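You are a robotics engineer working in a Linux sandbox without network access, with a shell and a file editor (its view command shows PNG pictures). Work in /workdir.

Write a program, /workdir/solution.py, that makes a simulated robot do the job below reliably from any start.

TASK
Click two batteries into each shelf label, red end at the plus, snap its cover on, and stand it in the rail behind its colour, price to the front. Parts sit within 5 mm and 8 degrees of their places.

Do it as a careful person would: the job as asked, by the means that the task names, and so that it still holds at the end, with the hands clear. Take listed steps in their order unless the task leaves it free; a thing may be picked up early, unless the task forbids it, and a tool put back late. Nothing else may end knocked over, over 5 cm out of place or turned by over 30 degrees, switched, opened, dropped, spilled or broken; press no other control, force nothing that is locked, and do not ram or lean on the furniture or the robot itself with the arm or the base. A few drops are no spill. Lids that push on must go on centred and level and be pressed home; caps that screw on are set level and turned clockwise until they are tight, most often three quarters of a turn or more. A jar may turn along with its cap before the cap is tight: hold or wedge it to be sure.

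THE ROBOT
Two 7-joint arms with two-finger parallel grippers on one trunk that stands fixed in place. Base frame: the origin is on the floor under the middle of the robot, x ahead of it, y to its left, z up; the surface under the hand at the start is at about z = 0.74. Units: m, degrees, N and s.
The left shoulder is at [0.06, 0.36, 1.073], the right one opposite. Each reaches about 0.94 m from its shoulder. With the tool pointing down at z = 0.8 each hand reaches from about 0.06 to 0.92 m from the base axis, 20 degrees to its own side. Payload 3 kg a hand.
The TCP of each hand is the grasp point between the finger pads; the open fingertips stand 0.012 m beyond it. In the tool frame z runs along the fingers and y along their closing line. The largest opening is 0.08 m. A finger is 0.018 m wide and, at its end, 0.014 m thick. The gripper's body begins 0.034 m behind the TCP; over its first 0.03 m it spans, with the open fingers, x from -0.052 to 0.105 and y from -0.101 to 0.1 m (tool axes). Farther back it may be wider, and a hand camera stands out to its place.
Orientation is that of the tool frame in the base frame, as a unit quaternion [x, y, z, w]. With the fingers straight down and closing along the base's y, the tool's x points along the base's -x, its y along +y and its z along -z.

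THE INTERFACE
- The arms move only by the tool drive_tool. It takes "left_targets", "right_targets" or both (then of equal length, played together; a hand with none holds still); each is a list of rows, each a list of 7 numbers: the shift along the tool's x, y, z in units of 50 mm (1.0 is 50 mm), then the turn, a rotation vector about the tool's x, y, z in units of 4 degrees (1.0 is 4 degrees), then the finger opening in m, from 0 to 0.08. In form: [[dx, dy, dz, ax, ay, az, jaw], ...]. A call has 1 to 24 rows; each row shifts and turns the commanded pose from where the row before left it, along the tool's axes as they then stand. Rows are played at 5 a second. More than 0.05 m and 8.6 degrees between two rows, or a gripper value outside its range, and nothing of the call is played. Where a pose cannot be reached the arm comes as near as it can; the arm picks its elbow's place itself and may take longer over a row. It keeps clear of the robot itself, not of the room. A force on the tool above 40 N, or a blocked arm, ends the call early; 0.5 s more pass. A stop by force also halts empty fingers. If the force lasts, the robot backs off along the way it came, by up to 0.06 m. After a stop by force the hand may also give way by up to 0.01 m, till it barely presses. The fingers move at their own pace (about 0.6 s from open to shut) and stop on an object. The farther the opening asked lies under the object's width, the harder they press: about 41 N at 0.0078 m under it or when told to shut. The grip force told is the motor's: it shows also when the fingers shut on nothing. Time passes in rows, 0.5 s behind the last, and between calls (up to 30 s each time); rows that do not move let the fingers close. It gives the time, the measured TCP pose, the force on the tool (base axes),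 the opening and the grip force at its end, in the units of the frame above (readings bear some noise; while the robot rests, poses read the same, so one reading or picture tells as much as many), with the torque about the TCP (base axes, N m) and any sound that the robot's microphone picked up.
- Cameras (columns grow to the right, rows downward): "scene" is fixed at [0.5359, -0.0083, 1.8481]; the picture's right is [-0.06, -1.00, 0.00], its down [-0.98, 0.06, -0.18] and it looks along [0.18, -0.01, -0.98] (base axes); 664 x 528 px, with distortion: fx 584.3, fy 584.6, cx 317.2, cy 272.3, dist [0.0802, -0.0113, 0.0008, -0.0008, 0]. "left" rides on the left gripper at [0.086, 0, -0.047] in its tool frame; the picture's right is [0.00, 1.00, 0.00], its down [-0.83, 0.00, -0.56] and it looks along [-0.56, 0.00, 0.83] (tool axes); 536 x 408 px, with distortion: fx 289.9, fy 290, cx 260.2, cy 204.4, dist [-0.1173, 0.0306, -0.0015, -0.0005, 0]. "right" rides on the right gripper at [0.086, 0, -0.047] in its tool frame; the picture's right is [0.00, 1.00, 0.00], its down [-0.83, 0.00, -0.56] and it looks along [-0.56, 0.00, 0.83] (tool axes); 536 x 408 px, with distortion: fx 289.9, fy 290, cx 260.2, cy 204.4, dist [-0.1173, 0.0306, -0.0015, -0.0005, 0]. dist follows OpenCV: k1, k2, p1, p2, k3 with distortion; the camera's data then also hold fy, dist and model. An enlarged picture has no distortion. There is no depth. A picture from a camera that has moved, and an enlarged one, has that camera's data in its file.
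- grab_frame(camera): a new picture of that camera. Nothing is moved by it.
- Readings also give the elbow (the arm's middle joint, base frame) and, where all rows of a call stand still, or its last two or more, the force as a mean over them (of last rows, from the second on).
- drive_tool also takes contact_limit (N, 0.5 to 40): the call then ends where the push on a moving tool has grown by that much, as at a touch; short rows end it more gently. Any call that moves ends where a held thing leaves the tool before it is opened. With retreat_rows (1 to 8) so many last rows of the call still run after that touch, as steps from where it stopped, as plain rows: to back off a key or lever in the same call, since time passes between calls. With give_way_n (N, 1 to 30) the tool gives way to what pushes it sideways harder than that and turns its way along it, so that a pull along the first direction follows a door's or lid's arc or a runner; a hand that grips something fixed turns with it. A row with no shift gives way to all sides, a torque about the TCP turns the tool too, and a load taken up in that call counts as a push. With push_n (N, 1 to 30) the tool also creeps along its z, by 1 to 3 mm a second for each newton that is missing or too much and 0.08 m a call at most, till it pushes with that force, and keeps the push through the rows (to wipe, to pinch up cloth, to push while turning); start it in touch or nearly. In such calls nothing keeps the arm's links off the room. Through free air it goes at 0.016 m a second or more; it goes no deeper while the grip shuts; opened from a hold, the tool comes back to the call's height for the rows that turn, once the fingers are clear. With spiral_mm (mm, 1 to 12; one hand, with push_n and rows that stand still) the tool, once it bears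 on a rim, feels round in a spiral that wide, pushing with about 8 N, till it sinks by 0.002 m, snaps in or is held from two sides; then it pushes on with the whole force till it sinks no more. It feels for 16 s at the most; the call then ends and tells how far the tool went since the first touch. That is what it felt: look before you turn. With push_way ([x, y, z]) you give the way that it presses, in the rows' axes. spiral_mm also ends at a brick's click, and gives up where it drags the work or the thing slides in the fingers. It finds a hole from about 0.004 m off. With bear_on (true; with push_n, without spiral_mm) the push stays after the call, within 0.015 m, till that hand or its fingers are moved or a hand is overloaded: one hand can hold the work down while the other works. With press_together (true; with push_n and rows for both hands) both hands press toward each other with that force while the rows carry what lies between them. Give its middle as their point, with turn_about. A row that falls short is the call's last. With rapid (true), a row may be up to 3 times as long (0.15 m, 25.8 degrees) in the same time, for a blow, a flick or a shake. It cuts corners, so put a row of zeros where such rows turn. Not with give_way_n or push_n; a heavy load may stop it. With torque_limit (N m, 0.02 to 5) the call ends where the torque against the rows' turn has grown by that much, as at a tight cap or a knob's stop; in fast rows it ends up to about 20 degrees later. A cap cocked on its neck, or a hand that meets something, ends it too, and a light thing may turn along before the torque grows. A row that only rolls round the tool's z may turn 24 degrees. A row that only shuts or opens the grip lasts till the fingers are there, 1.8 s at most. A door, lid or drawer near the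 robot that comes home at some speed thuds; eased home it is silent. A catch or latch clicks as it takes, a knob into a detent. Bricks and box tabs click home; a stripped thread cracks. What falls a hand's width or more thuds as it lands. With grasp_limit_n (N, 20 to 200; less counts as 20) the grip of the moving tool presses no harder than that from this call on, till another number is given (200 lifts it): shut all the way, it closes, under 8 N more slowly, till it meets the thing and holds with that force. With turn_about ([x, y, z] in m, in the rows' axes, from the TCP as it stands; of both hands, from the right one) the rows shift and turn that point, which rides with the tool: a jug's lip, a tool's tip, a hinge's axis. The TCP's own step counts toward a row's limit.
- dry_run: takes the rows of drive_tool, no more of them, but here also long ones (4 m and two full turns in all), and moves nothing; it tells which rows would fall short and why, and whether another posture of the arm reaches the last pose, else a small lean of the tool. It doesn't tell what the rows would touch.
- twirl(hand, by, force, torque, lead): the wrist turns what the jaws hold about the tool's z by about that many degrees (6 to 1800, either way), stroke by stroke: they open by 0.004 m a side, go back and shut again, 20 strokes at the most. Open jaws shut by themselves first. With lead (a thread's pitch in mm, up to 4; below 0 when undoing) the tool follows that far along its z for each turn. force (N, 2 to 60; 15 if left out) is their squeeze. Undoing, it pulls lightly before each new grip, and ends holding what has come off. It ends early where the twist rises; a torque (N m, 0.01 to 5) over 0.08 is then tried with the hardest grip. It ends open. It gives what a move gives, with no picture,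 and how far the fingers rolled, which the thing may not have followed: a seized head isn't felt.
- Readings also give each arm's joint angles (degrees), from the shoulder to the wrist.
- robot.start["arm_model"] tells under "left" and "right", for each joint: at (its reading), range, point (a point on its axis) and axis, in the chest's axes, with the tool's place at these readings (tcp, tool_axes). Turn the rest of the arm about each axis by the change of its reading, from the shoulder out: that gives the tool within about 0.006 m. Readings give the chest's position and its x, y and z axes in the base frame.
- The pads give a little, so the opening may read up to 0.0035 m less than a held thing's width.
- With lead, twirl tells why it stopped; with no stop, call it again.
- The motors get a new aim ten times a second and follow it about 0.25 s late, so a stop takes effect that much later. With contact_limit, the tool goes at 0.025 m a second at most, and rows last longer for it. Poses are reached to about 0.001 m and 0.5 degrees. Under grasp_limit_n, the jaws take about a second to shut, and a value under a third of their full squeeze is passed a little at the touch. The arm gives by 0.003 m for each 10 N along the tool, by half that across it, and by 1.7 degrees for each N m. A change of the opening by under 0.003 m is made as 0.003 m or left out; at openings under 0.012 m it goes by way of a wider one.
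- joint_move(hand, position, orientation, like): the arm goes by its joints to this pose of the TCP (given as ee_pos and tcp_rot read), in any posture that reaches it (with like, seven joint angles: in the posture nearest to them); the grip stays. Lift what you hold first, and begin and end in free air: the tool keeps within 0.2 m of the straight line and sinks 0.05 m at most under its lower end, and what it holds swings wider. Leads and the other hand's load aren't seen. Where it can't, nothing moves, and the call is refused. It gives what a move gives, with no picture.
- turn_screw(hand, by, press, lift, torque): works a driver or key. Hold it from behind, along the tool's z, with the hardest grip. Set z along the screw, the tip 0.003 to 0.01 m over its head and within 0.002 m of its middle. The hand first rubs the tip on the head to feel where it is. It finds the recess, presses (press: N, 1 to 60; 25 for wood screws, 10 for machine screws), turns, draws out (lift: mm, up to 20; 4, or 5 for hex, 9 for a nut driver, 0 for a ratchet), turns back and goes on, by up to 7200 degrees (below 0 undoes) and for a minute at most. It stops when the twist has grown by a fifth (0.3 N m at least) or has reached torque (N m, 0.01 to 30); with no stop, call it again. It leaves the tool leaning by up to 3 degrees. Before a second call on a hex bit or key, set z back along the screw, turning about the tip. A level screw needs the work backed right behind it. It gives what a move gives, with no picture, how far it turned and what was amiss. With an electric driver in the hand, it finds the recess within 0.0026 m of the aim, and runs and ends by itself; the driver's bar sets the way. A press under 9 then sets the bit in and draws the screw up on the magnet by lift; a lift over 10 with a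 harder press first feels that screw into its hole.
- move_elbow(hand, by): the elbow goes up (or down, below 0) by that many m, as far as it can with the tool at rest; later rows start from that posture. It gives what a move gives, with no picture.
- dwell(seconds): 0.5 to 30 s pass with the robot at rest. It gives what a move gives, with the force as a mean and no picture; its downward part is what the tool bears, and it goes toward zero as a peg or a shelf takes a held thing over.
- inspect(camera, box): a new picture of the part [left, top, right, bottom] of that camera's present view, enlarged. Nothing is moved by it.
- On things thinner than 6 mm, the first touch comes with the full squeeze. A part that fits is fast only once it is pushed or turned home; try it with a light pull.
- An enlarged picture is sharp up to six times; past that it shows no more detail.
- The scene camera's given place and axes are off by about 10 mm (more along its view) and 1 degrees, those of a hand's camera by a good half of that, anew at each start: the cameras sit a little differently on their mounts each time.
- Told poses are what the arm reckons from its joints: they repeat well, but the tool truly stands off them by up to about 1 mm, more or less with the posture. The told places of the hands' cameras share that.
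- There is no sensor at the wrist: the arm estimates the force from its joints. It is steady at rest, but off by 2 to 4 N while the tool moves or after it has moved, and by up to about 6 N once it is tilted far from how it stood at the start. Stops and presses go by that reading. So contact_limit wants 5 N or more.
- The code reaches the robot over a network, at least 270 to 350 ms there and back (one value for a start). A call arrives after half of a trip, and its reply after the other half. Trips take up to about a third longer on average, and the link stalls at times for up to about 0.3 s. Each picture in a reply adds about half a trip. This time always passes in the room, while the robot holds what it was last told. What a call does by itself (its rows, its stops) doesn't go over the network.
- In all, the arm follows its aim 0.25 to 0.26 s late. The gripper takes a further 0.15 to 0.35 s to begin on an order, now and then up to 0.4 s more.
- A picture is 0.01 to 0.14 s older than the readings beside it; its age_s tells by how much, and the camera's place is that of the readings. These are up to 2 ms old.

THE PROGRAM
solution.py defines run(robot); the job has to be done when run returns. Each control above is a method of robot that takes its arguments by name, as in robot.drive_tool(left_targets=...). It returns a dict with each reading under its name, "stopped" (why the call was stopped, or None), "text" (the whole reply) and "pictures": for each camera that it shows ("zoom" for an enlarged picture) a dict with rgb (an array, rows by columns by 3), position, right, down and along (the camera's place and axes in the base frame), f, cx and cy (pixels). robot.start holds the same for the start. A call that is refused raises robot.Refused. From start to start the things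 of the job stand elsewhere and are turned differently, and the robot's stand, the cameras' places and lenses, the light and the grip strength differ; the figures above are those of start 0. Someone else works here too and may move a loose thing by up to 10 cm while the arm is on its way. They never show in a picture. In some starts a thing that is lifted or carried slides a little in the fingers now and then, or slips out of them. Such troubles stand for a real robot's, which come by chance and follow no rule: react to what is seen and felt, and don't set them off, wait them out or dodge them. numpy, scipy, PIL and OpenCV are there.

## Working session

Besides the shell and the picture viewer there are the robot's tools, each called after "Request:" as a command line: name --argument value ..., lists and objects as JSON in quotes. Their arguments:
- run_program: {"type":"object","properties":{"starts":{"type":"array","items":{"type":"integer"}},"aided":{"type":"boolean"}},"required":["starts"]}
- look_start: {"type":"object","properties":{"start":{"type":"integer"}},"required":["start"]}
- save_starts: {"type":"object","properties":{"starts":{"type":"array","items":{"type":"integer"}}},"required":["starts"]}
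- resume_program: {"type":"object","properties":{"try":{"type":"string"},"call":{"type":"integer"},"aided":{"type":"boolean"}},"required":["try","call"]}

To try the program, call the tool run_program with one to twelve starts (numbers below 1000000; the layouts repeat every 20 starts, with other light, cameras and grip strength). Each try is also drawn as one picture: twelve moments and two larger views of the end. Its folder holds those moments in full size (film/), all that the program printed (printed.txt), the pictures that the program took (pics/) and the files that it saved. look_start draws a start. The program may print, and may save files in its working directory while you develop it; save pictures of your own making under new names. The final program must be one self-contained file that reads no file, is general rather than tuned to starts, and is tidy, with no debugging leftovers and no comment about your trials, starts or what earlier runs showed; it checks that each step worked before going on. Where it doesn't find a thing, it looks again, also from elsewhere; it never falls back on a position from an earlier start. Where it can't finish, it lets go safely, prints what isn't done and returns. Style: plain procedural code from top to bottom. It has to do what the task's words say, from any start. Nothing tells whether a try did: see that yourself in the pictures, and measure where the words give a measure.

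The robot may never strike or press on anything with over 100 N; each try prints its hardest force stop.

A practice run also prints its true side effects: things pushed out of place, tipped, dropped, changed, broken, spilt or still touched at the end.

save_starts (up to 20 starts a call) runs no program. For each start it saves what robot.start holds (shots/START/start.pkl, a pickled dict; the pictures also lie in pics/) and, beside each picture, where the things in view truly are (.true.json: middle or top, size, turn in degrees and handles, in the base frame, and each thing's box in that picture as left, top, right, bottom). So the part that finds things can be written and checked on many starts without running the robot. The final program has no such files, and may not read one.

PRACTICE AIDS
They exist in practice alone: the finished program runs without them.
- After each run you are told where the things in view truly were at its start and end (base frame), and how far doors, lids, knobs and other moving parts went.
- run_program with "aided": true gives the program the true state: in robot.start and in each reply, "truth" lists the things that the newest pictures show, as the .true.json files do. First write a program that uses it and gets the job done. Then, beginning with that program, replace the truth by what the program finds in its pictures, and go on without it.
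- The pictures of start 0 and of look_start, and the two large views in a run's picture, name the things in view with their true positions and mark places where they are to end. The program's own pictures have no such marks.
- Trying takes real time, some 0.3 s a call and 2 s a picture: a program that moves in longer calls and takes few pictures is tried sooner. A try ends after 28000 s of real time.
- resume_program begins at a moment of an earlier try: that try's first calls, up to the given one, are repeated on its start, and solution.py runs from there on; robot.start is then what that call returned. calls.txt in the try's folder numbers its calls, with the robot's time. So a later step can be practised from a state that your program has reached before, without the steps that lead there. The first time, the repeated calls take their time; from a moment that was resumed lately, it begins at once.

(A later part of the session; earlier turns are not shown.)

```bash
cd /workdir; cat dev/src/00_head.py dev/src/30_motion.py
```

```text
"""Put batteries and covers on three shelf labels and stand them in the rail.

Parts are found by fitting small edge models to the hand cameras' pictures.
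A label is laid where both arms reach it; the left hand brings its batteries
and the right hand its cover. The left hand then passes it to the right hand,
which stands it in the pocket behind the tag of its colour.

Lengths are in metres, angles in degrees, and poses are 4 x 4 matrices.
"""
from contextlib import suppress
from itertools import permutations, product

import cv2
import numpy as np
from numpy.linalg import inv, norm
from scipy.optimize import least_squares
from scipy.spatial.transform import Rotation

COLOURS = ("pink", "yellow", "teal")
TONES = COLOURS + ("red", "blue", "grey", "slate", "green")

# A label's frame lies in the middle of its price face: x runs to the bare
# tongue, y to the plus marks and z out of the battery side.
PLATE = (0.076, 0.059, 0.008)
DISPLAY = (-0.033, 0.021), (-0.0246, 0.0246)
BAYS = (-0.0185, 0.0025)
COVER = (0.0537, 0.0586, 0.014)
COVER_X = -0.008
BATTERY_LENGTH = 0.044
BATTERY_RADIUS = 0.00525
RED_FROM = 0.0092         # from the middle of a battery to its red end
BATTERY_REST = 0.0058     # a battery lies this far over its seat before it clicks
COVER_REST = 0.0015       # the same for a cover
CRADLE_AXIS = 0.0132      # heights over the board
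TAG_HEIGHT = 0.0125
POCKET_DEPTH = 0.015
POCKET_X = 0.026          # from the middle of a tag to the middle of its pocket
POCKET_PITCH = 0.095
BOARD_THICKNESS = 0.008
LEAFLET_GAP = 0.035       # the leaflet stands at least this far behind the board
TABLE_TOP = 0.74          # a first guess
ARM_LENGTH = 0.715        # from the shoulder to the wrist, with the elbow almost straight
FINGERTIP = 0.012         # from the TCP to the end of the fingers
WIDEST = 0.08             # opening of the fingers
GAPE = 0.008              # the fingers open this much wider than what they take
RELEASE = 0.005           # and this much to let it go
SQUEEZE = 20              # newtons; the cover's walls are thin
SURE = 0.8                # the share of a model's edges that leaves no doubt,
FOUND = 0.65              # that has to show from close by,
GLIMPSED = 0.55           # and that is worth a closer look
ROUNDS = 24               # how often the scene is looked at anew before giving up


class Record:
    """A bundle of named values."""

    def __init__(self, **fields):
        self.__dict__.update(fields)


class Setback(Exception):
    """A step did not work out; the scene has to be looked at again."""


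S = Record()              # the robot, its hands and what is known of the scene


# ------------------------------------------------------------------ geometry

def frame(x=0.0, y=0.0, z=0.0, yaw=0.0, pitch=0.0, roll=0.0):
    pose = np.eye(4)
    pose[:3, :3] = Rotation.from_euler("ZYX", [yaw, pitch, roll], degrees=True).as_matrix()
    pose[:3, 3] = x, y, z
    return pose


def pointing(x=0.0, y=0.0, z=0.0, spin=0.0, lean=0.0):
    """A tool pose with the fingers down; a lean lowers the camera, which is at -x for no spin."""
    return frame(x, y, z, yaw=spin, pitch=180 - lean)


def nudge(step):
    """The pose of a shift and a rotation vector (radians)."""
    pose = np.eye(4)
    pose[:3, :3] = cv2.Rodrigues(np.array(step[3:], float))[0]
    pose[:3, 3] = step[:3]
    return pose


def difference(first, second):
    """The step that leads from one pose to another, in the axes of the first."""
    between = inv(first) @ second
    return np.r_[between[:3, 3], Rotation.from_matrix(between[:3, :3]).as_rotvec()]


def alike(first, second, shift, turn):
    step = difference(first, second)
    return norm(step[:3]) < shift and np.degrees(norm(step[3:])) < turn


def carry(pose, points):
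    return np.asarray(points) @ pose[:3, :3].T + pose[:3, 3]


def unit(vectors):
    return vectors / np.maximum(norm(vectors, axis=-1, keepdims=True), 1e-12)


def wrap(angle):
    return (angle + 180.0) % 360.0 - 180.0


def heading(vector):
    return np.degrees(np.arctan2(vector[1], vector[0]))


def gap(first, second):
    """How far apart two poses are, seen from above."""
    return norm(first[:2, 3] - second[:2, 3])


def box(xs, ys, zs):
    """A box as its pose and half sizes."""
    spans = np.array([xs, ys, zs], float)
    return frame(*spans.mean(axis=1)), np.abs(spans[:, 1] - spans[:, 0]) / 2


def moved(boxes, pose):
    return [(pose @ place, half) for place, half in boxes]


def grown(boxes, margin):
    return [(place, half + margin) for place, half in boxes]


def clearance(boxes, others):
    """The narrowest gap between two sets of boxes; below 0 they overlap."""
    places = np.array([place for place, _ in others])
    halves = np.array([half for _, half in others])
    narrowest = np.inf
    for place, half in boxes:
        offsets = places[:, :3, 3] - place[:3, 3]
        turns = np.abs(place[:3, :3].T @ places[:, :3, :3])
        mine = np.abs(offsets @ place[:3, :3]) - half - np.einsum("nij,nj->ni", turns, halves)
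        theirs = np.abs(np.einsum("ni,nij->nj", offsets, places[:, :3, :3])) - halves - half @ turns
        narrowest = min(narrowest, np.c_[mine, theirs].max(axis=1).min())
    return narrowest


def hidden(points, eye, boxes):
    """Which points have one of the boxes between them and the eye."""
    result = np.zeros(len(points), bool)
    for place, half in boxes:
        start = (points - place[:3, 3]) @ place[:3, :3]
        ray = (eye - points) @ place[:3, :3] + 1e-12
        near, far = (-half - start) / ray, (half - start) / ray
        enter = np.maximum(np.minimum(near, far).max(axis=1), 0.0)
        result |= enter < np.minimum(np.maximum(near, far).min(axis=1), 1.0)
    return result


def finger_boxes(opening):
    boxes = []
    for side in (-1, 1):
        for half_x, ys, zs in ((0.009, (0.0, 0.014), (-0.007, FINGERTIP)),
                               (0.0095, (0.008, 0.021), (-0.015, -0.007)),
                               (0.0105, (0.012, 0.026), (-0.040, -0.015))):
            boxes.append(box((-half_x, half_x), side * (opening / 2 + np.array(ys)), zs))
    return boxes


def palm_boxes():
    return [box((-0.025, 0.025), (-0.101, 0.101), (-0.09, -0.034)),
            box((-0.052, 0.105), (-0.025, 0.025), (-0.08, -0.034)),
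            box((-0.05, 0.05), (-0.05, 0.05), (-0.25, -0.09))]



# -------------------------------------------------------------------- motion

def note(reply):
    """Keep the readings of a reply, and tell whether its call was stopped."""
    for hand in S.hands:
        hand.pose = frame(*reply[hand.name + "_ee_pos"])
        hand.pose[:3, :3] = Rotation.from_quat(reply[hand.name + "_tcp_rot"]).as_matrix()
        hand.width = reply[hand.name + "_gripper_width"]
        hand.push = reply[hand.name + "_wrist_force"][2]
        hand.joints = np.array(reply[hand.name + "_joint angles"])
    heard = [line for line in reply.get("text", "").splitlines() if "heard" in line]
    S.snapped |= any("snap" in line for line in heard)
    S.popped |= any("pop" in line for line in heard)
    return bool(reply.get("stopped"))


def bearing(hand, pose):
    """A tool's lean (a level rotation vector), its spin, and the wrist's twist from its middle."""
    axis = np.cross((0, 0, -1), pose[:3, 2])
    lean = unit(axis) * np.arctan2(norm(axis), -pose[2, 2])
    middle = heading(pose[:3, 3] - hand.shoulder) - 45 * hand.side
    twist = wrap(heading(-cv2.Rodrigues(-lean)[0] @ pose[:3, 0]) - middle)
    return lean, middle + twist, twist


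def spare_reach(hand, pose):
    """How much farther the wrist could go; it lies behind the TCP, off the tool's axis towards the shoulder."""
    shoulder = carry(inv(pose), hand.shoulder)
    return ARM_LENGTH - np.hypot(shoulder[2] + 0.21, norm(shoulder[:2]) - 0.088)


def ease(hand, pose):
    """How easily the arm takes a pose: 1 and more is comfortable, below 0 is out of reach."""
    return min(spare_reach(hand, pose) / 0.04, (150 - abs(bearing(hand, pose)[2])) / 25)


def poses_between(hand, start, goal, stride):
    """Poses along a straight line, turning the way that stays inside the wrist's range."""
    first, last = (np.r_[pose[:3, 3], lean, spin] for pose in (start, goal)
                   for lean, spin, _ in [bearing(hand, pose)])
    span = last - first
    count = int(max(norm(span[:3]) / stride, (np.degrees(norm(span[3:6])) + abs(span[6])) / 8)) + 1
    return [nudge(each[:6]) @ pointing(spin=each[6]) for each in np.linspace(first, last, count + 1)]


def drive(hand, goals, stride=0.04, rest=False, **options):
    """Go through these poses, and tell whether the arm was stopped on the way.

    The rows start from the measured pose, so each call takes out the error of the last.
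    """
    steps = []
    for start, goal in zip([hand.pose] + goals, goals):
        if not alike(start, goal, 1e-6, 1e-3):
            poses = poses_between(hand, start, goal, stride)
            steps += [difference(*pair) for pair in zip(poses, poses[1:])]
    rows = [np.r_[step[:3] / 0.05, np.degrees(step[3:]) / 4, min(hand.opening, WIDEST)].tolist()
            for step in steps + [np.zeros(6)] * (2 if rest else 0)]
    hand.parked = False
    for first in range(0, len(rows), 24):
        if note(S.robot.drive_tool(**{hand.name + "_targets": rows[first:first + 24]}, **options)):
            return True
    return False


def check_grips():
    for hand in S.hands:
        if hand.load and hand.width < hand.span - 0.005:
            thing, hand.load = hand.load, None
            raise Setback(f"the {thing.name} has slipped out of the {hand.name} hand")


def move(hand, *goals, stride=0.04, rest=False):
    """Go through these poses, and make sure that the hand has arrived with what it holds."""
    stopped = drive(hand, list(goals), stride, rest)
    check_grips()
    if stopped:
        raise Setback(f"the {hand.name} arm was stopped on its way")
    if not alike(hand.pose, goals[-1], 0.015, 6):
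        raise Setback(f"the {hand.name} arm did not get where it should")


def raised(pose, height):
    """A pose lifted to at least this height over the board."""
    return frame(z=max(0.0, S.board_top + height - pose[2, 3])) @ pose


def travel(hand, goal):
    """Go to a pose in free air, over all that is in the way; a load is kept low, so that it cannot fall far."""
    goal = frame(*unit((hand.shoulder - goal[:3, 3])[:2]) * max(0, 0.005 - spare_reach(hand, goal))) @ goal
    body = finger_boxes(hand.width) + finger_boxes(hand.opening) + palm_boxes()
    body += moved(hand.load.model.boxes, hand.hold) if hand.load else []
    others = obstacles(hand.load) + [level_with(0.015)]
    for height in np.arange(0.03 if hand.load else 0.065, 0.19, 0.005):
        start, end = raised(hand.pose, height), raised(goal, height)
        if all(clearance(moved(body, pose), others) > 0.01 for pose in poses_between(hand, start, end, 0.02)):
            break
    move(hand, start, end, goal, stride=0.02 if hand.load else 0.045, rest=True)


def feel_to(hand, goal, way=(0, 0, -1), distance=0.025):
    """Close in on a pose along this way, gently; tells how far short a touch has ended it."""
    way = np.array(way, float)
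    before = frame(*-distance * way) @ goal
    for _ in range(3):
        if not alike(hand.pose, before, 0.0015, 0.8):
            move(hand, before, stride=0.02)
    for short, stride in ((0.008, 0.005), (0.002, 0.0025), (0.0, 0.0025)):
        if drive(hand, [frame(*-short * way) @ goal], stride, contact_limit=8):
            break
    check_grips()
    return (goal[:3, 3] - hand.pose[:3, 3]) @ way


def grip(hand, opening):
    hand.opening = min(opening, WIDEST)
    note(S.robot.drive_tool(**{hand.name + "_targets": [[0, 0, 0, 0, 0, 0, hand.opening]]},
                            grasp_limit_n=SQUEEZE))


def swing(hand, goal, elbow_out=0):
    """Go to a pose in free air by the joints, if that can be done, with the elbow this far to the side."""
    like = hand.first_joints + elbow_out * np.array([0.7 * hand.side, 1, -hand.side, 0, 0, 0, 0])
    with suppress(S.robot.Refused):
        note(S.robot.joint_move(hand=hand.name, position=goal[:3, 3].tolist(), like=like.tolist(),
                                orientation=Rotation.from_matrix(goal[:3, :3]).as_quat().tolist()))


def park(hand):
    """Take a hand out of the way, and untwist its arm."""
    if hand.parked:
        return
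    goal = pointing(0.42, 0.43 * hand.side, S.board_top + 0.24)
    if hand.joints[3] < 25:       # an elbow that has bent the wrong way cannot draw the hand in
        swing(hand, goal)
    move(hand, raised(hand.pose, 0.135), goal)
    if np.abs(hand.joints - hand.first_joints)[[2, 4]].max() > 30:
        swing(hand, goal)
    hand.parked = True


def make_room_for(hand):
    park(S.left if hand is S.right else S.right)
```

```bash
cd /workdir; sed -n 1,330p dev/src/50_steps.py
```

```text
# ------------------------------------------------------------------ handling

def fit_for(hand, pose, opening, others):
    """How well a hand can work at a pose, by reach and room, up to 1; below 0 it cannot."""
    body = moved(finger_boxes(min(opening, WIDEST)) + palm_boxes(), pose)
    ground = [box(*S.board, (0, S.board_top - 0.001)), level_with(-BOARD_THICKNESS - 0.001)]
    return min(1.0, ease(hand, pose), clearance(body, others) / 0.005, clearance(body, ground) / 0.003)


def best_way(things, seats, hands, grasps=None):
    """The hand and grasp that best take one of these things to one of these seats."""
    best = Record(score=-np.inf, margin=-np.inf)
    for thing in things:
        others = obstacles(thing)
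        for hand, grasp in product(hands, sorted(grasps or thing.grasps, key=lambda each: each.cost)):
            goal = thing.pose @ grasp.pose
            cost = grasp.cost + norm(goal[:3, 3] - hand.shoulder) + gap(thing.pose, seats[0])
            cost += 0.7 * sum(alike(goal, earlier, 0.004, 10) for earlier in S.failed)
            if goal[2, 2] > -0.5 or 2 - cost < best.score:
                continue
            taking = fit_for(hand, goal, grasp.width + GAPE, others)
            for seat in seats if taking > 0 else ():
                end = seat @ grasp.pose
                placing = fit_for(hand, end, grasp.width + RELEASE, others)
                spins = [bearing(hand, pose)[1] for pose in (hand.pose, goal, end)]
                score = (taking + placing - cost - np.abs(np.diff(spins)).sum() / 3000
                         - np.degrees(norm(bearing(hand, end)[0])) / 60)
                if placing > 0 and score > best.score:
                    best = Record(score=score, margin=min(taking, placing), hand=hand, thing=thing,
                                  grasp=grasp, seat=seat)
    return best if best.margin > 0 else None


def viewpoint(hand, goal):
    """From here the camera sees what lies at a goal, past the fingers and what they hold."""
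    height, ahead = (0.03, 0.035) if hand.load else (0.055, 0.025)
    return frame(z=height) @ goal @ frame(-ahead)


def pick_up(way, seats, hands, grasps=None):
    """Look at a thing closely and take it; returns the way as it then is best."""
    for _ in range(3):
        hand, thing, S.aim = way.hand, way.thing, way.thing.pose @ way.grasp.pose
        hand.opening = way.grasp.width + GAPE
        examine(hand, thing, viewpoint(hand, S.aim))
        way = best_way([thing], seats, hands, grasps)
        if way is None:
            raise Setback(f"no hand can take the {thing.name}")
        if way.hand is hand and alike(S.aim, thing.pose @ way.grasp.pose, 0.02, 25):
            break
    else:
        raise Setback(f"the {thing.name} does not stay in one place")
    S.aim, thing.origin = thing.pose @ way.grasp.pose, thing.pose
    take(hand, thing, way.grasp, (0, 0, -1))
    if thing.kind == "battery" and nearest_rest(thing, thing.pose) is thing.rests[0] and not perched(thing):
        S.cradles += moved([box((-0.012, 0.012), (-0.009, 0.009), (-CRADLE_AXIS, -0.0065))], thing.pose)
    move(hand, frame(z=0.02) @ hand.pose, stride=0.008)
    return way


def take(hand, thing, grasp, way):
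    """Come up to a thing along this way, close the fingers, and make sure that they hold it."""
    hand.opening = grasp.width + GAPE
    if feel_to(hand, thing.pose @ grasp.pose, way) > 0.002:
        raise Setback(f"the fingers met something on the way to the {thing.name}")
    grip(hand, 0.0)
    if hand.width > grasp.width + 0.002:      # the tips may have caught on what the thing lies in
        grip(hand, grasp.width + GAPE)
        move(hand, frame(*-0.002 * np.array(way)) @ hand.pose, rest=True)
        grip(hand, 0.0)
    if not grasp.width - 0.004 < hand.width < grasp.width + 0.002:
        grip(hand, grasp.width + GAPE)
        raise Setback(f"the fingers did not close on the {thing.name}")
    hand.load, hand.hold, hand.span = thing, inv(grasp.pose), grasp.width


def outline(thing):
    """The model for a thing that is off the board."""
    return cover_model() if thing.kind == "cover" else thing.model


def check_load(hand, view):
    """Measure how the held thing sits between the fingers, and tell whether it shows there.

    A battery is seen almost end on, so only small slides of it can be measured. A cover's far edge
    is easily mistaken for one behind it, so a larger slide has to show clearly.
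    """
    thing = hand.load
    model = placed(outline(thing), hand.hold)
    tilt = 0.5 if thing.kind == "cover" else 3
    pose, share = fit(view, model, view.tool, (0.003, 0.0003, 0.001), (0.3, tilt, 0.3))
    if share < SURE and thing.kind != "battery":
        slid = surest(fit(view, model, view.tool @ frame(x, 0, z, pitch=pitch),
                          (0.004, 0.001, 0.004), (3, 6, 3), 0.006)
                      for x, z, pitch in product((-0.006, 0, 0.006), (0, 0.006, 0.013), (-10, 0, 10)))
        needed = np.clip(share + 0.3, 0.7, 0.85) if thing.kind == "cover" else max(share + 0.1, FOUND)
        pose, share = slid if slid[1] > needed else (pose, share)
    if share > 0.4 and (alike(pose, view.tool, 0.0015, 2) or share > agreement(view, model, view.tool) + 0.1):
        hand.hold = inv(view.tool) @ pose @ hand.hold
    thing.pose = view.tool @ hand.hold
    return share > GLIMPSED


def let_go(hand):
    hand.load.pose = hand.pose @ hand.hold
    hand.load = None
    grip(hand, hand.span + RELEASE)


def set_down(hand, seat):
    """Lower the held thing to just over its seat, and let it go there."""
    thing, S.aim = hand.load, frame(z=0.0006) @ seat @ inv(hand.hold)
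    if ease(hand, S.aim) < -0.2 or feel_to(hand, S.aim) > 0.003:
        raise Setback(f"the {thing.name} cannot be set down")
    let_go(hand)
    thing.pose = seat
    move(hand, frame(z=0.016) @ hand.pose, stride=0.006)


def press_home(hand, home, way_in):
    """Press with shut fingers towards their pose at home, harder each time, until there is a snap.

    Tells whether the part is home; one with a long way in may also have been there already.
    """
    hand.opening, S.snapped = 0.0, False
    move(hand, raised(home, 0.06), frame(z=way_in + 0.003) @ home, rest=True)
    unloaded = hand.push
    drive(hand, [frame(z=-0.004) @ home], 0.0012)
    for _ in range(7):
        if S.snapped or hand.push - unloaded > 30:
            break
        drive(hand, [frame(z=hand.pose[2, 3] - home[2, 3] - 0.0022) @ home], 0.0012)
    left_over = hand.pose[2, 3] - home[2, 3]
    drive(hand, [frame(z=0.02) @ hand.pose], 0.008)
    return S.snapped or -0.003 < left_over < way_in - 0.0045


def pass_on(label, giver, taker, grasp):
    """One hand holds a label tipped in the air, and the other takes it from there."""
    meeting = frame(min(label.origin[0, 3], label.tag.pose[0, 3] - 0.13),
                    np.clip(label.origin[1, 3], -0.3, 0.1), S.board_top + 0.11, yaw=90, pitch=55)
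    make_room_for(giver)
    travel(giver, meeting @ inv(giver.hold))
    label.pose = giver.pose @ giver.hold
    taker.opening = WIDEST
    swing(taker, meeting @ grasp.pose @ frame(z=-0.13), elbow_out=70)
    travel(taker, meeting @ grasp.pose @ frame(z=-0.06))
    view = past(look(taker, label), moved(finger_boxes(giver.width), giver.pose))
    model = joined([label.model, patch(*DISPLAY, 0, "grey", facing=-1)])     # the shaded face shows little colour
    label.pose, share = surest(fit(view, model, label.pose @ frame(pitch=pitch), (0.005,) * 3, (3, 5, 3), 0.006)
                               for pitch in (0, -10, 10))
    if share < 0.33 and not check_load(giver, look(giver, label)):
        raise Setback(f"the {label.name} is not in the {giver.name} hand as it should be")
    take(taker, label, grasp, (label.pose @ grasp.pose)[:3, 2])
    giver.load = None
    grip(giver, PLATE[1] + 2 * GAPE)
    drive(giver, [giver.pose @ frame(z=-0.08)], 0.02)
    park(giver)


def back_grasp():
    """How the left hand holds a covered label."""
    return Record(pose=pointing(0.003, 0, 0.0172, 180), width=PLATE[1], cost=0.0)


def head_grasp(label, lean=None):
    """How the right hand holds a label for the rail; it leans more the farther it has to reach."""
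    distance = norm(standing_pose(label)[:2, 3] - S.right.shoulder[:2])
    lean = lean or np.interp(distance, (0.72, 0.77, 0.81, 0.87), (12, 15, 22, 33))
    return Record(pose=frame(-0.029, 0, 0.005, pitch=-90) @ pointing(lean=lean), width=PLATE[1], cost=0.0)


def recover():
    """Lift the hands, put back what they still hold, and take them out of the way."""
    for hand in S.hands:
        if hand.load:
            drive(hand, [frame(z=0.025) @ hand.pose], 0.01, rest=True)
            check_load(hand, look(hand, hand.load))
        elif not hand.parked:
            drive(hand, [hand.pose @ frame(z=-0.05)], 0.015)
    check_grips()
    if S.right.load and (S.right.load.origin @ inv(S.right.hold))[2, 2] > -0.5:
        pass_on(S.right.load, S.right, S.left, back_grasp())
    for hand in sorted(S.hands, key=lambda each: each.load is not None):
        if hand.load:
            goal = frame(z=0.001) @ hand.load.origin @ inv(hand.hold)
            travel(hand, frame(z=0.025) @ goal)
            feel_to(hand, goal)
            let_go(hand)
            move(hand, frame(z=0.016) @ hand.pose, stride=0.006)
        park(hand)


# ---------------------------------------------------------------- laying out

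def for_the_rail(label, place):
    """The hand and grasp with which a covered label at this place starts for the rail."""
    return (S.right, head_grasp(label, 45)) if face_up(place) else (S.left, back_grasp())


def failures_near(place):
    return sum(gap(place, aim) < 0.035 for aim in S.failed)


def comfort(thing, place, others):
    """How well a thing at this place suits its next step; below 0 it does not."""
    margins = [1.9 - failures_near(place)]
    if thing.kind != "label":
        margins += [clearance(moved(thing.model.boxes, place), others) / 0.025 - 0.5]
    elif thing.covered:
        hand, grasp = for_the_rail(thing, place)
        ends = [place, standing_pose(thing)] if face_up(place) else [place]
        margins += [fit_for(hand, end @ grasp.pose, grasp.width + GAPE, others) - 0.2 for end in ends]
    else:
        zone = [box((-0.060, 0.045), (-0.052, 0.052), (0.002, 0.045)),
                box((-0.125, 0.110), (-0.108, 0.108), (0.045, 0.1))]
        margins += [clearance(moved(zone, place), others) / 0.01, inside_board(place) / 0.03 - 1.7,
                    ease(S.right, place @ pointing(z=0.02))]
        margins += [ease(S.left, place @ pointing(z=0.02, spin=spin)) for spin in (90, 180, 270)]
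        # With the bays pointing at the robot, a loose battery rolls along the board and not off it.
        margins += [10 * (abs(place[0, 1]) - 0.8)]
    return min(margins)


def lay_out(thing, avoided=()):
    """Lay a thing at a free place near by that suits its next step; tells whether that was possible."""
    others = obstacles(thing)
    rest = lowest_rest(thing, thing.pose)
    yaws = (90, 60, 120) if thing.kind == "label" and rest is not FACE_UP else (180, 210, 150, 0)
    places = [(frame(x, y, S.board_top, yaw) @ rest, yaws.index(yaw))
              for x in np.arange(S.board[0, 0] + 0.06, S.board[0].mean(), 0.02)
              for y in np.arange(S.board[1].mean() - 0.22, S.board[1].mean() + 0.22, 0.02) for yaw in yaws]
    rated = [(comfort(thing, place, others), place, rank) for place, rank in places if inside_board(place) > 0.05
             and clearance(moved(thing.model.boxes, place), others + list(avoided)) > 0.01]
    rated.sort(key=lambda each: gap(each[1], thing.pose) + 0.15 * each[2] - min(each[0], 1.5))
    for place in [place for suits, place, _ in rated if suits > 0.2][:40]:
        way = best_way([thing], [place], S.hands)
        if way and way.margin > 0.15:
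            way = pick_up(way, [place], S.hands)
            travel(way.hand, viewpoint(way.hand, place @ way.grasp.pose))
            check_load(way.hand, look(way.hand, thing))
            set_down(way.hand, place)
            return True
    return False


def slide_clear(thing):
    """Slide a thing that no hand can take towards free room, with the fingertips on its top."""
    others, points, S.aim = obstacles(thing), carry(thing.pose, thing.model.edges["point"]), thing.pose

    def room(shift):
        return sum(min(0.03, clearance(moved(bulk(thing), frame(*shift * part)), others),
                       inside_board(frame(*shift * part) @ thing.pose)) for part in (0.3, 0.6, 1))

    if abs(thing.pose[2, 2]) < 0.5:       # it stands on an edge, and is laid over this way
        yaws = heading(thing.pose[:3, 2]) + np.array([0, 180])
    else:
        yaws = np.arange(0, 360, 90) + 30 * S.variation
    shift = frame(*max((0.04 * frame(yaw=yaw)[:3, 0] for yaw in yaws), key=room))
    top = points[points[:, 2] > points[:, 2].max() - 0.004]
    tips = frame(*top[:, :2].mean(axis=0), top[:, 2].max())
    ways = [(hand, tips @ pointing(spin=spin, lean=lean) @ frame(z=-FINGERTIP))
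            for lean in (0, 20) for hand in S.hands for spin in range(0, 360, 30)]
    margins = [min(fit_for(hand, each, 0, others) for each in (pose, shift @ pose)) for hand, pose in ways]
    if max(margins) > 0:
        hand, pose = ways[np.argmax(margins)]
        make_room_for(hand)
        hand.opening = 0.0
        travel(hand, frame(z=0.03) @ pose)
        feel_to(hand, frame(z=0.001) @ pose)
        drive(hand, [hand.pose], rest=True, push_n=5)
        drive(hand, [shift @ hand.pose], 0.004, push_n=5)
        move(hand, frame(z=0.02) @ hand.pose, stride=0.008)
    raise Setback(f"no hand could take the {thing.name} where it lay")


def perched(thing):
    """Whether a thing lies on another one, rather than on the board or in its cradle."""
    height = thing.pose[2, 3] - ground_at(thing.pose) - nearest_rest(thing, thing.pose)[2, 3]
    others = [each for other in known_things() if other is not thing for each in bulk(other)]
    return abs(height) > 0.001 or clearance(moved(bulk(thing), frame(z=-0.01)), others) < -0.001


# ------------------------------------------------------------------- the job

def sockets(label):
    """The places for a label's next part, each with the poses in which a part lies ready over it."""
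    if len(label.filled) < 2:
        return [Record(parts=S.batteries, filled=label.filled + [bay], covered=False,
                       top=PLATE[2] + 2 * BATTERY_RADIUS, way_in=BATTERY_REST,
                       seats=[battery_seat(bay) @ frame(z=BATTERY_REST, roll=roll) for roll in (0, 12, -12)])
                for bay in (0, 1) if bay not in label.filled]
    if not label.covered:
        return [Record(parts=S.covers, filled=label.filled, covered=True,
                       top=PLATE[2] + COVER[2], way_in=COVER_REST,
                       seats=[cover_seat() @ frame(z=COVER_REST, yaw=yaw) for yaw in (0, 180)])]
    return []


def squarely_over(pose, label, socket, play):
    """Whether a part at this pose lies over a socket, the right way round."""
    offsets = [inv(label.pose @ seat) @ pose for seat in socket.seats]
    return any(gap(offset, frame()) < play and offset[2, 3] < 0.003 and abs(heading(offset[:3, 0])) < 5
               for offset in offsets)


def bring_part(label, socket):
    """Lay one of the loose parts over a socket; returns the way it was carried."""
    if not socket.parts:
        raise Setback("a part is not in sight")
    seats = [label.pose @ seat for seat in socket.seats]
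    way = best_way(socket.parts, seats, S.hands)
    if way is None and any(lay_out(part) for part in socket.parts):
        way = best_way(socket.parts, seats, S.hands)
    if way is None:
        slide_clear(socket.parts[0])
    way = pick_up(way, seats, S.hands)
    hand, seat = way.hand, inv(label.pose) @ way.seat
    travel(hand, viewpoint(hand, way.seat @ way.grasp.pose))
    view = look(hand, way.thing, label)
    check_load(hand, view)
    sight(view, label)
    set_down(hand, label.pose @ seat)
    return way


def press_in(hand, above, part, label, socket):
    """Look from above at a part that lies over its socket, press it home, and look again."""
```

```bash
cd /workdir; sed -n 330,800p dev/src/50_steps.py
```

```text
    """Look from above at a part that lies over its socket, press it home, and look again."""
    S.aim = part.pose
    socket.parts.remove(part)
    label.model = joined([label.model, placed(outline(part), socket.seats[0])])
    view = examine(hand, label, above)
    seat = label.pose @ socket.seats[0]
    for depth in (0, socket.way_in):
        pose, share = fit(view, outline(part), frame(z=-depth) @ seat, (0.005, 0.005, 0.001), (0.5, 3, 5), 0.005)
        if share > 0.3 and (share < FOUND or squarely_over(pose, label, socket, 0.0025)):
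            break
    else:
        raise Setback(f"the {part.name} does not lie squarely over its seat")
    S.aim = pointing(*seat[:2, 3], label.pose[2, 3] + socket.top + FINGERTIP, bearing(hand, hand.pose)[1])
    if not press_home(hand, S.aim, socket.way_in):
        raise Setback(f"the {part.name} did not snap in")
    equip(label, socket.filled, socket.covered)
    hand.opening = WIDEST
    check_parts(examine(hand, label, viewpoint(hand, S.aim)), label)


def tidy_up():
    """Press home what lies ready over its socket, and lift off what else lies on something."""
    look_closer()
    for label in S.labels:
        for socket in sockets(label) if label.pose is not None else ():
            for part in socket.parts:
                if squarely_over(part.pose, label, socket, 0.005) and gap(part.pose, S.failed[-1]) > 0.004:
                    press_in(*overlook(part), part, label, socket)
                    return tidy_up()
    for _ in range(3):
        things = [each for each in loose_things() if perched(each) and failures_near(each.pose) < 4]
        thing = max(things, key=lambda each: bulk(each)[0][0][2, 3], default=None)
        if thing is None:
            return
        if not lay_out(thing, grown(bulk(thing), 0.02)):
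            slide_clear(thing)
        survey()
        look_closer()


def choose_label():
    """The label to work on next, laid out for the work if need be."""
    labels = [label for label in S.labels if not label.done and label.pose is not None]
    if not labels:
        raise Setback("a label is not in sight")
    labels.sort(key=lambda label: (-len(label.filled) - label.covered, -label.pose[1, 3]))
    for label in labels:
        level = abs(label.pose[2, 2]) > 0.995
        if level and comfort(label, label.pose, obstacles(label)) >= 0 or lay_out(label):
            return label
    slide_clear(labels[0])


def take_by_the_head(label):
    """Get a label into the right hand; one that lies on its face is lifted and passed by the left."""
    hand, grasp = for_the_rail(label, label.pose)
    way = best_way([label], [label.pose], [hand], [grasp])
    if way is None:
        raise Setback(f"no hand can take the {label.name}")
    pick_up(way, [label.pose], [hand], [grasp])
    S.popped = False
    if hand is S.left:
        pass_on(label, S.left, S.right, head_grasp(label))
    if S.popped:
        raise Setback(f"a part has come off the {label.name}")


def stands(view, label):
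    """Whether a label shows upright and at the bottom of its pocket."""
    home = standing_pose(label)
    pose, share = surest(fit(past(view, bulk(label.tag)), label.model, guess, (0.003,) * 3, (2, 4, 2))
                         for guess in (label.pose, home, home @ frame(z=0.003, pitch=3)))
    return share > GLIMPSED and alike(pose, home, 0.0045, 7)


def stand_in_rail(label):
    """Bring a label over its pocket from in front, look at both, and lower it in.

    An early touch means that it bears on the rim, or that it has slid down in the fingers and is in.
    """
    hand, tag = S.right, label.tag
    goal = standing_pose(label) @ inv(hand.hold)
    travel(hand, frame(*-0.11 * tag.pose[:2, 0], 0.02) @ goal)
    travel(hand, frame(z=0.028) @ goal)
    view = look(hand, label, tag)
    check_load(hand, view)
    sight(view, tag)
    goal = frame(z=0.001) @ standing_pose(label) @ inv(hand.hold)
    if feel_to(hand, goal, distance=0.02) > 0.003 and not stands(look(hand, label, tag), label):
        note(S.robot.drive_tool(right_targets=[[0, 0, 0, 0, 0, 0, hand.opening]] * 2,
                                push_n=6, spiral_mm=3, push_way=(-hand.pose[2, :3]).tolist()))
        check_grips()
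        if hand.pose[2, 3] - goal[2, 3] > 0.003:
            raise Setback(f"the {label.name} does not go into its pocket")
    let_go(hand)
    move(hand, hand.pose @ frame(z=-0.03), stride=0.008)


def check_standing(label):
    """Look at a pocket from in front, and note whether its label stands in it."""
    hand, tag = S.right, label.tag
    label.pose, label.done, hand.opening = standing_pose(label), False, WIDEST
    make_room_for(hand)
    travel(hand, label.pose @ head_grasp(label).pose @ frame(0.02, 0, -0.072))
    view = look(hand, label, tag)
    sight(view, tag)
    if not stands(view, label):
        raise Setback(f"the {label.name} does not stand in the rail")
    label.done = True


def work():
    """Finish the labels one after another, and look at all of them once more at the end."""
    for label in S.labels:
        if label.covered and label.pose is None:
            check_standing(label)
    while not all(label.done for label in S.labels):
        label = choose_label()
        while sockets(label):
            socket = sockets(label)[0]
            way = bring_part(label, socket)
            press_in(way.hand, viewpoint(way.hand, way.thing.pose @ way.grasp.pose), way.thing, label, socket)
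        take_by_the_head(label)
        stand_in_rail(label)
        check_standing(label)
    for label in S.labels:
        check_standing(label)


def begin(robot):
    """Set up the record of the hands and of the scene, of which nothing is known yet."""
    S.robot, S.snapped, S.popped = robot, False, False
    S.board, S.board_top, S.orders = None, TABLE_TOP + BOARD_THICKNESS, list(permutations(COLOURS))
    S.left, S.right = S.hands = [
        Record(name=name, side=side, shoulder=np.array([0.06, 0.36 * side, 1.073]), opening=WIDEST,
               load=None, parked=False, level=None, gains=None)
        for name, side in (("left", 1), ("right", -1))]
    S.labels = [new_label(colour) for colour in COLOURS]
    S.batteries, S.covers, S.cradles, S.failed, S.aim = [], [], [], [frame()], frame()
    note(robot.start)
    for hand in S.hands:
        hand.first_joints, hand.whole = hand.joints, plain_view(robot.start["pictures"][hand.name])
        hand.mount = inv(hand.pose) @ hand.whole.camera


def finish():
    """Leave the hands empty and clear; what cannot be put back is lowered to the board."""
    try:
        recover()
    except (Setback, S.robot.Refused):
        for hand in S.hands:
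            if hand.load:
                drive(hand, [frame(z=S.board_top - hand.pose[2, 3]) @ hand.pose], 0.005, contact_limit=6)
                let_go(hand)
            drive(hand, [raised(hand.pose, 0.2)], 0.015)


def run(robot):
    begin(robot)
    for round_number in range(ROUNDS):
        S.variation = (0, 1, -1)[round_number % 3]      # each round looks from other places
        try:
            if round_number:
                recover()
            survey()
            if round_number:
                tidy_up()
            elif (len(S.batteries), len(S.covers), len(loose_things())) != (6, 3, 12):
                raise Setback("not every part is plainly in sight")
            work()
            break
        except (Setback, robot.Refused) as setback:
            S.failed, S.aim = S.failed + [S.aim], frame()
            print(f"Looking again: {setback}.")
    finish()
    for label in S.labels:
        if not label.done:
            print(f"Not done: the {label.name} has {len(label.filled)} batteries and "
                  f"{'its' if label.covered else 'no'} cover, and does not stand in the rail.")
```

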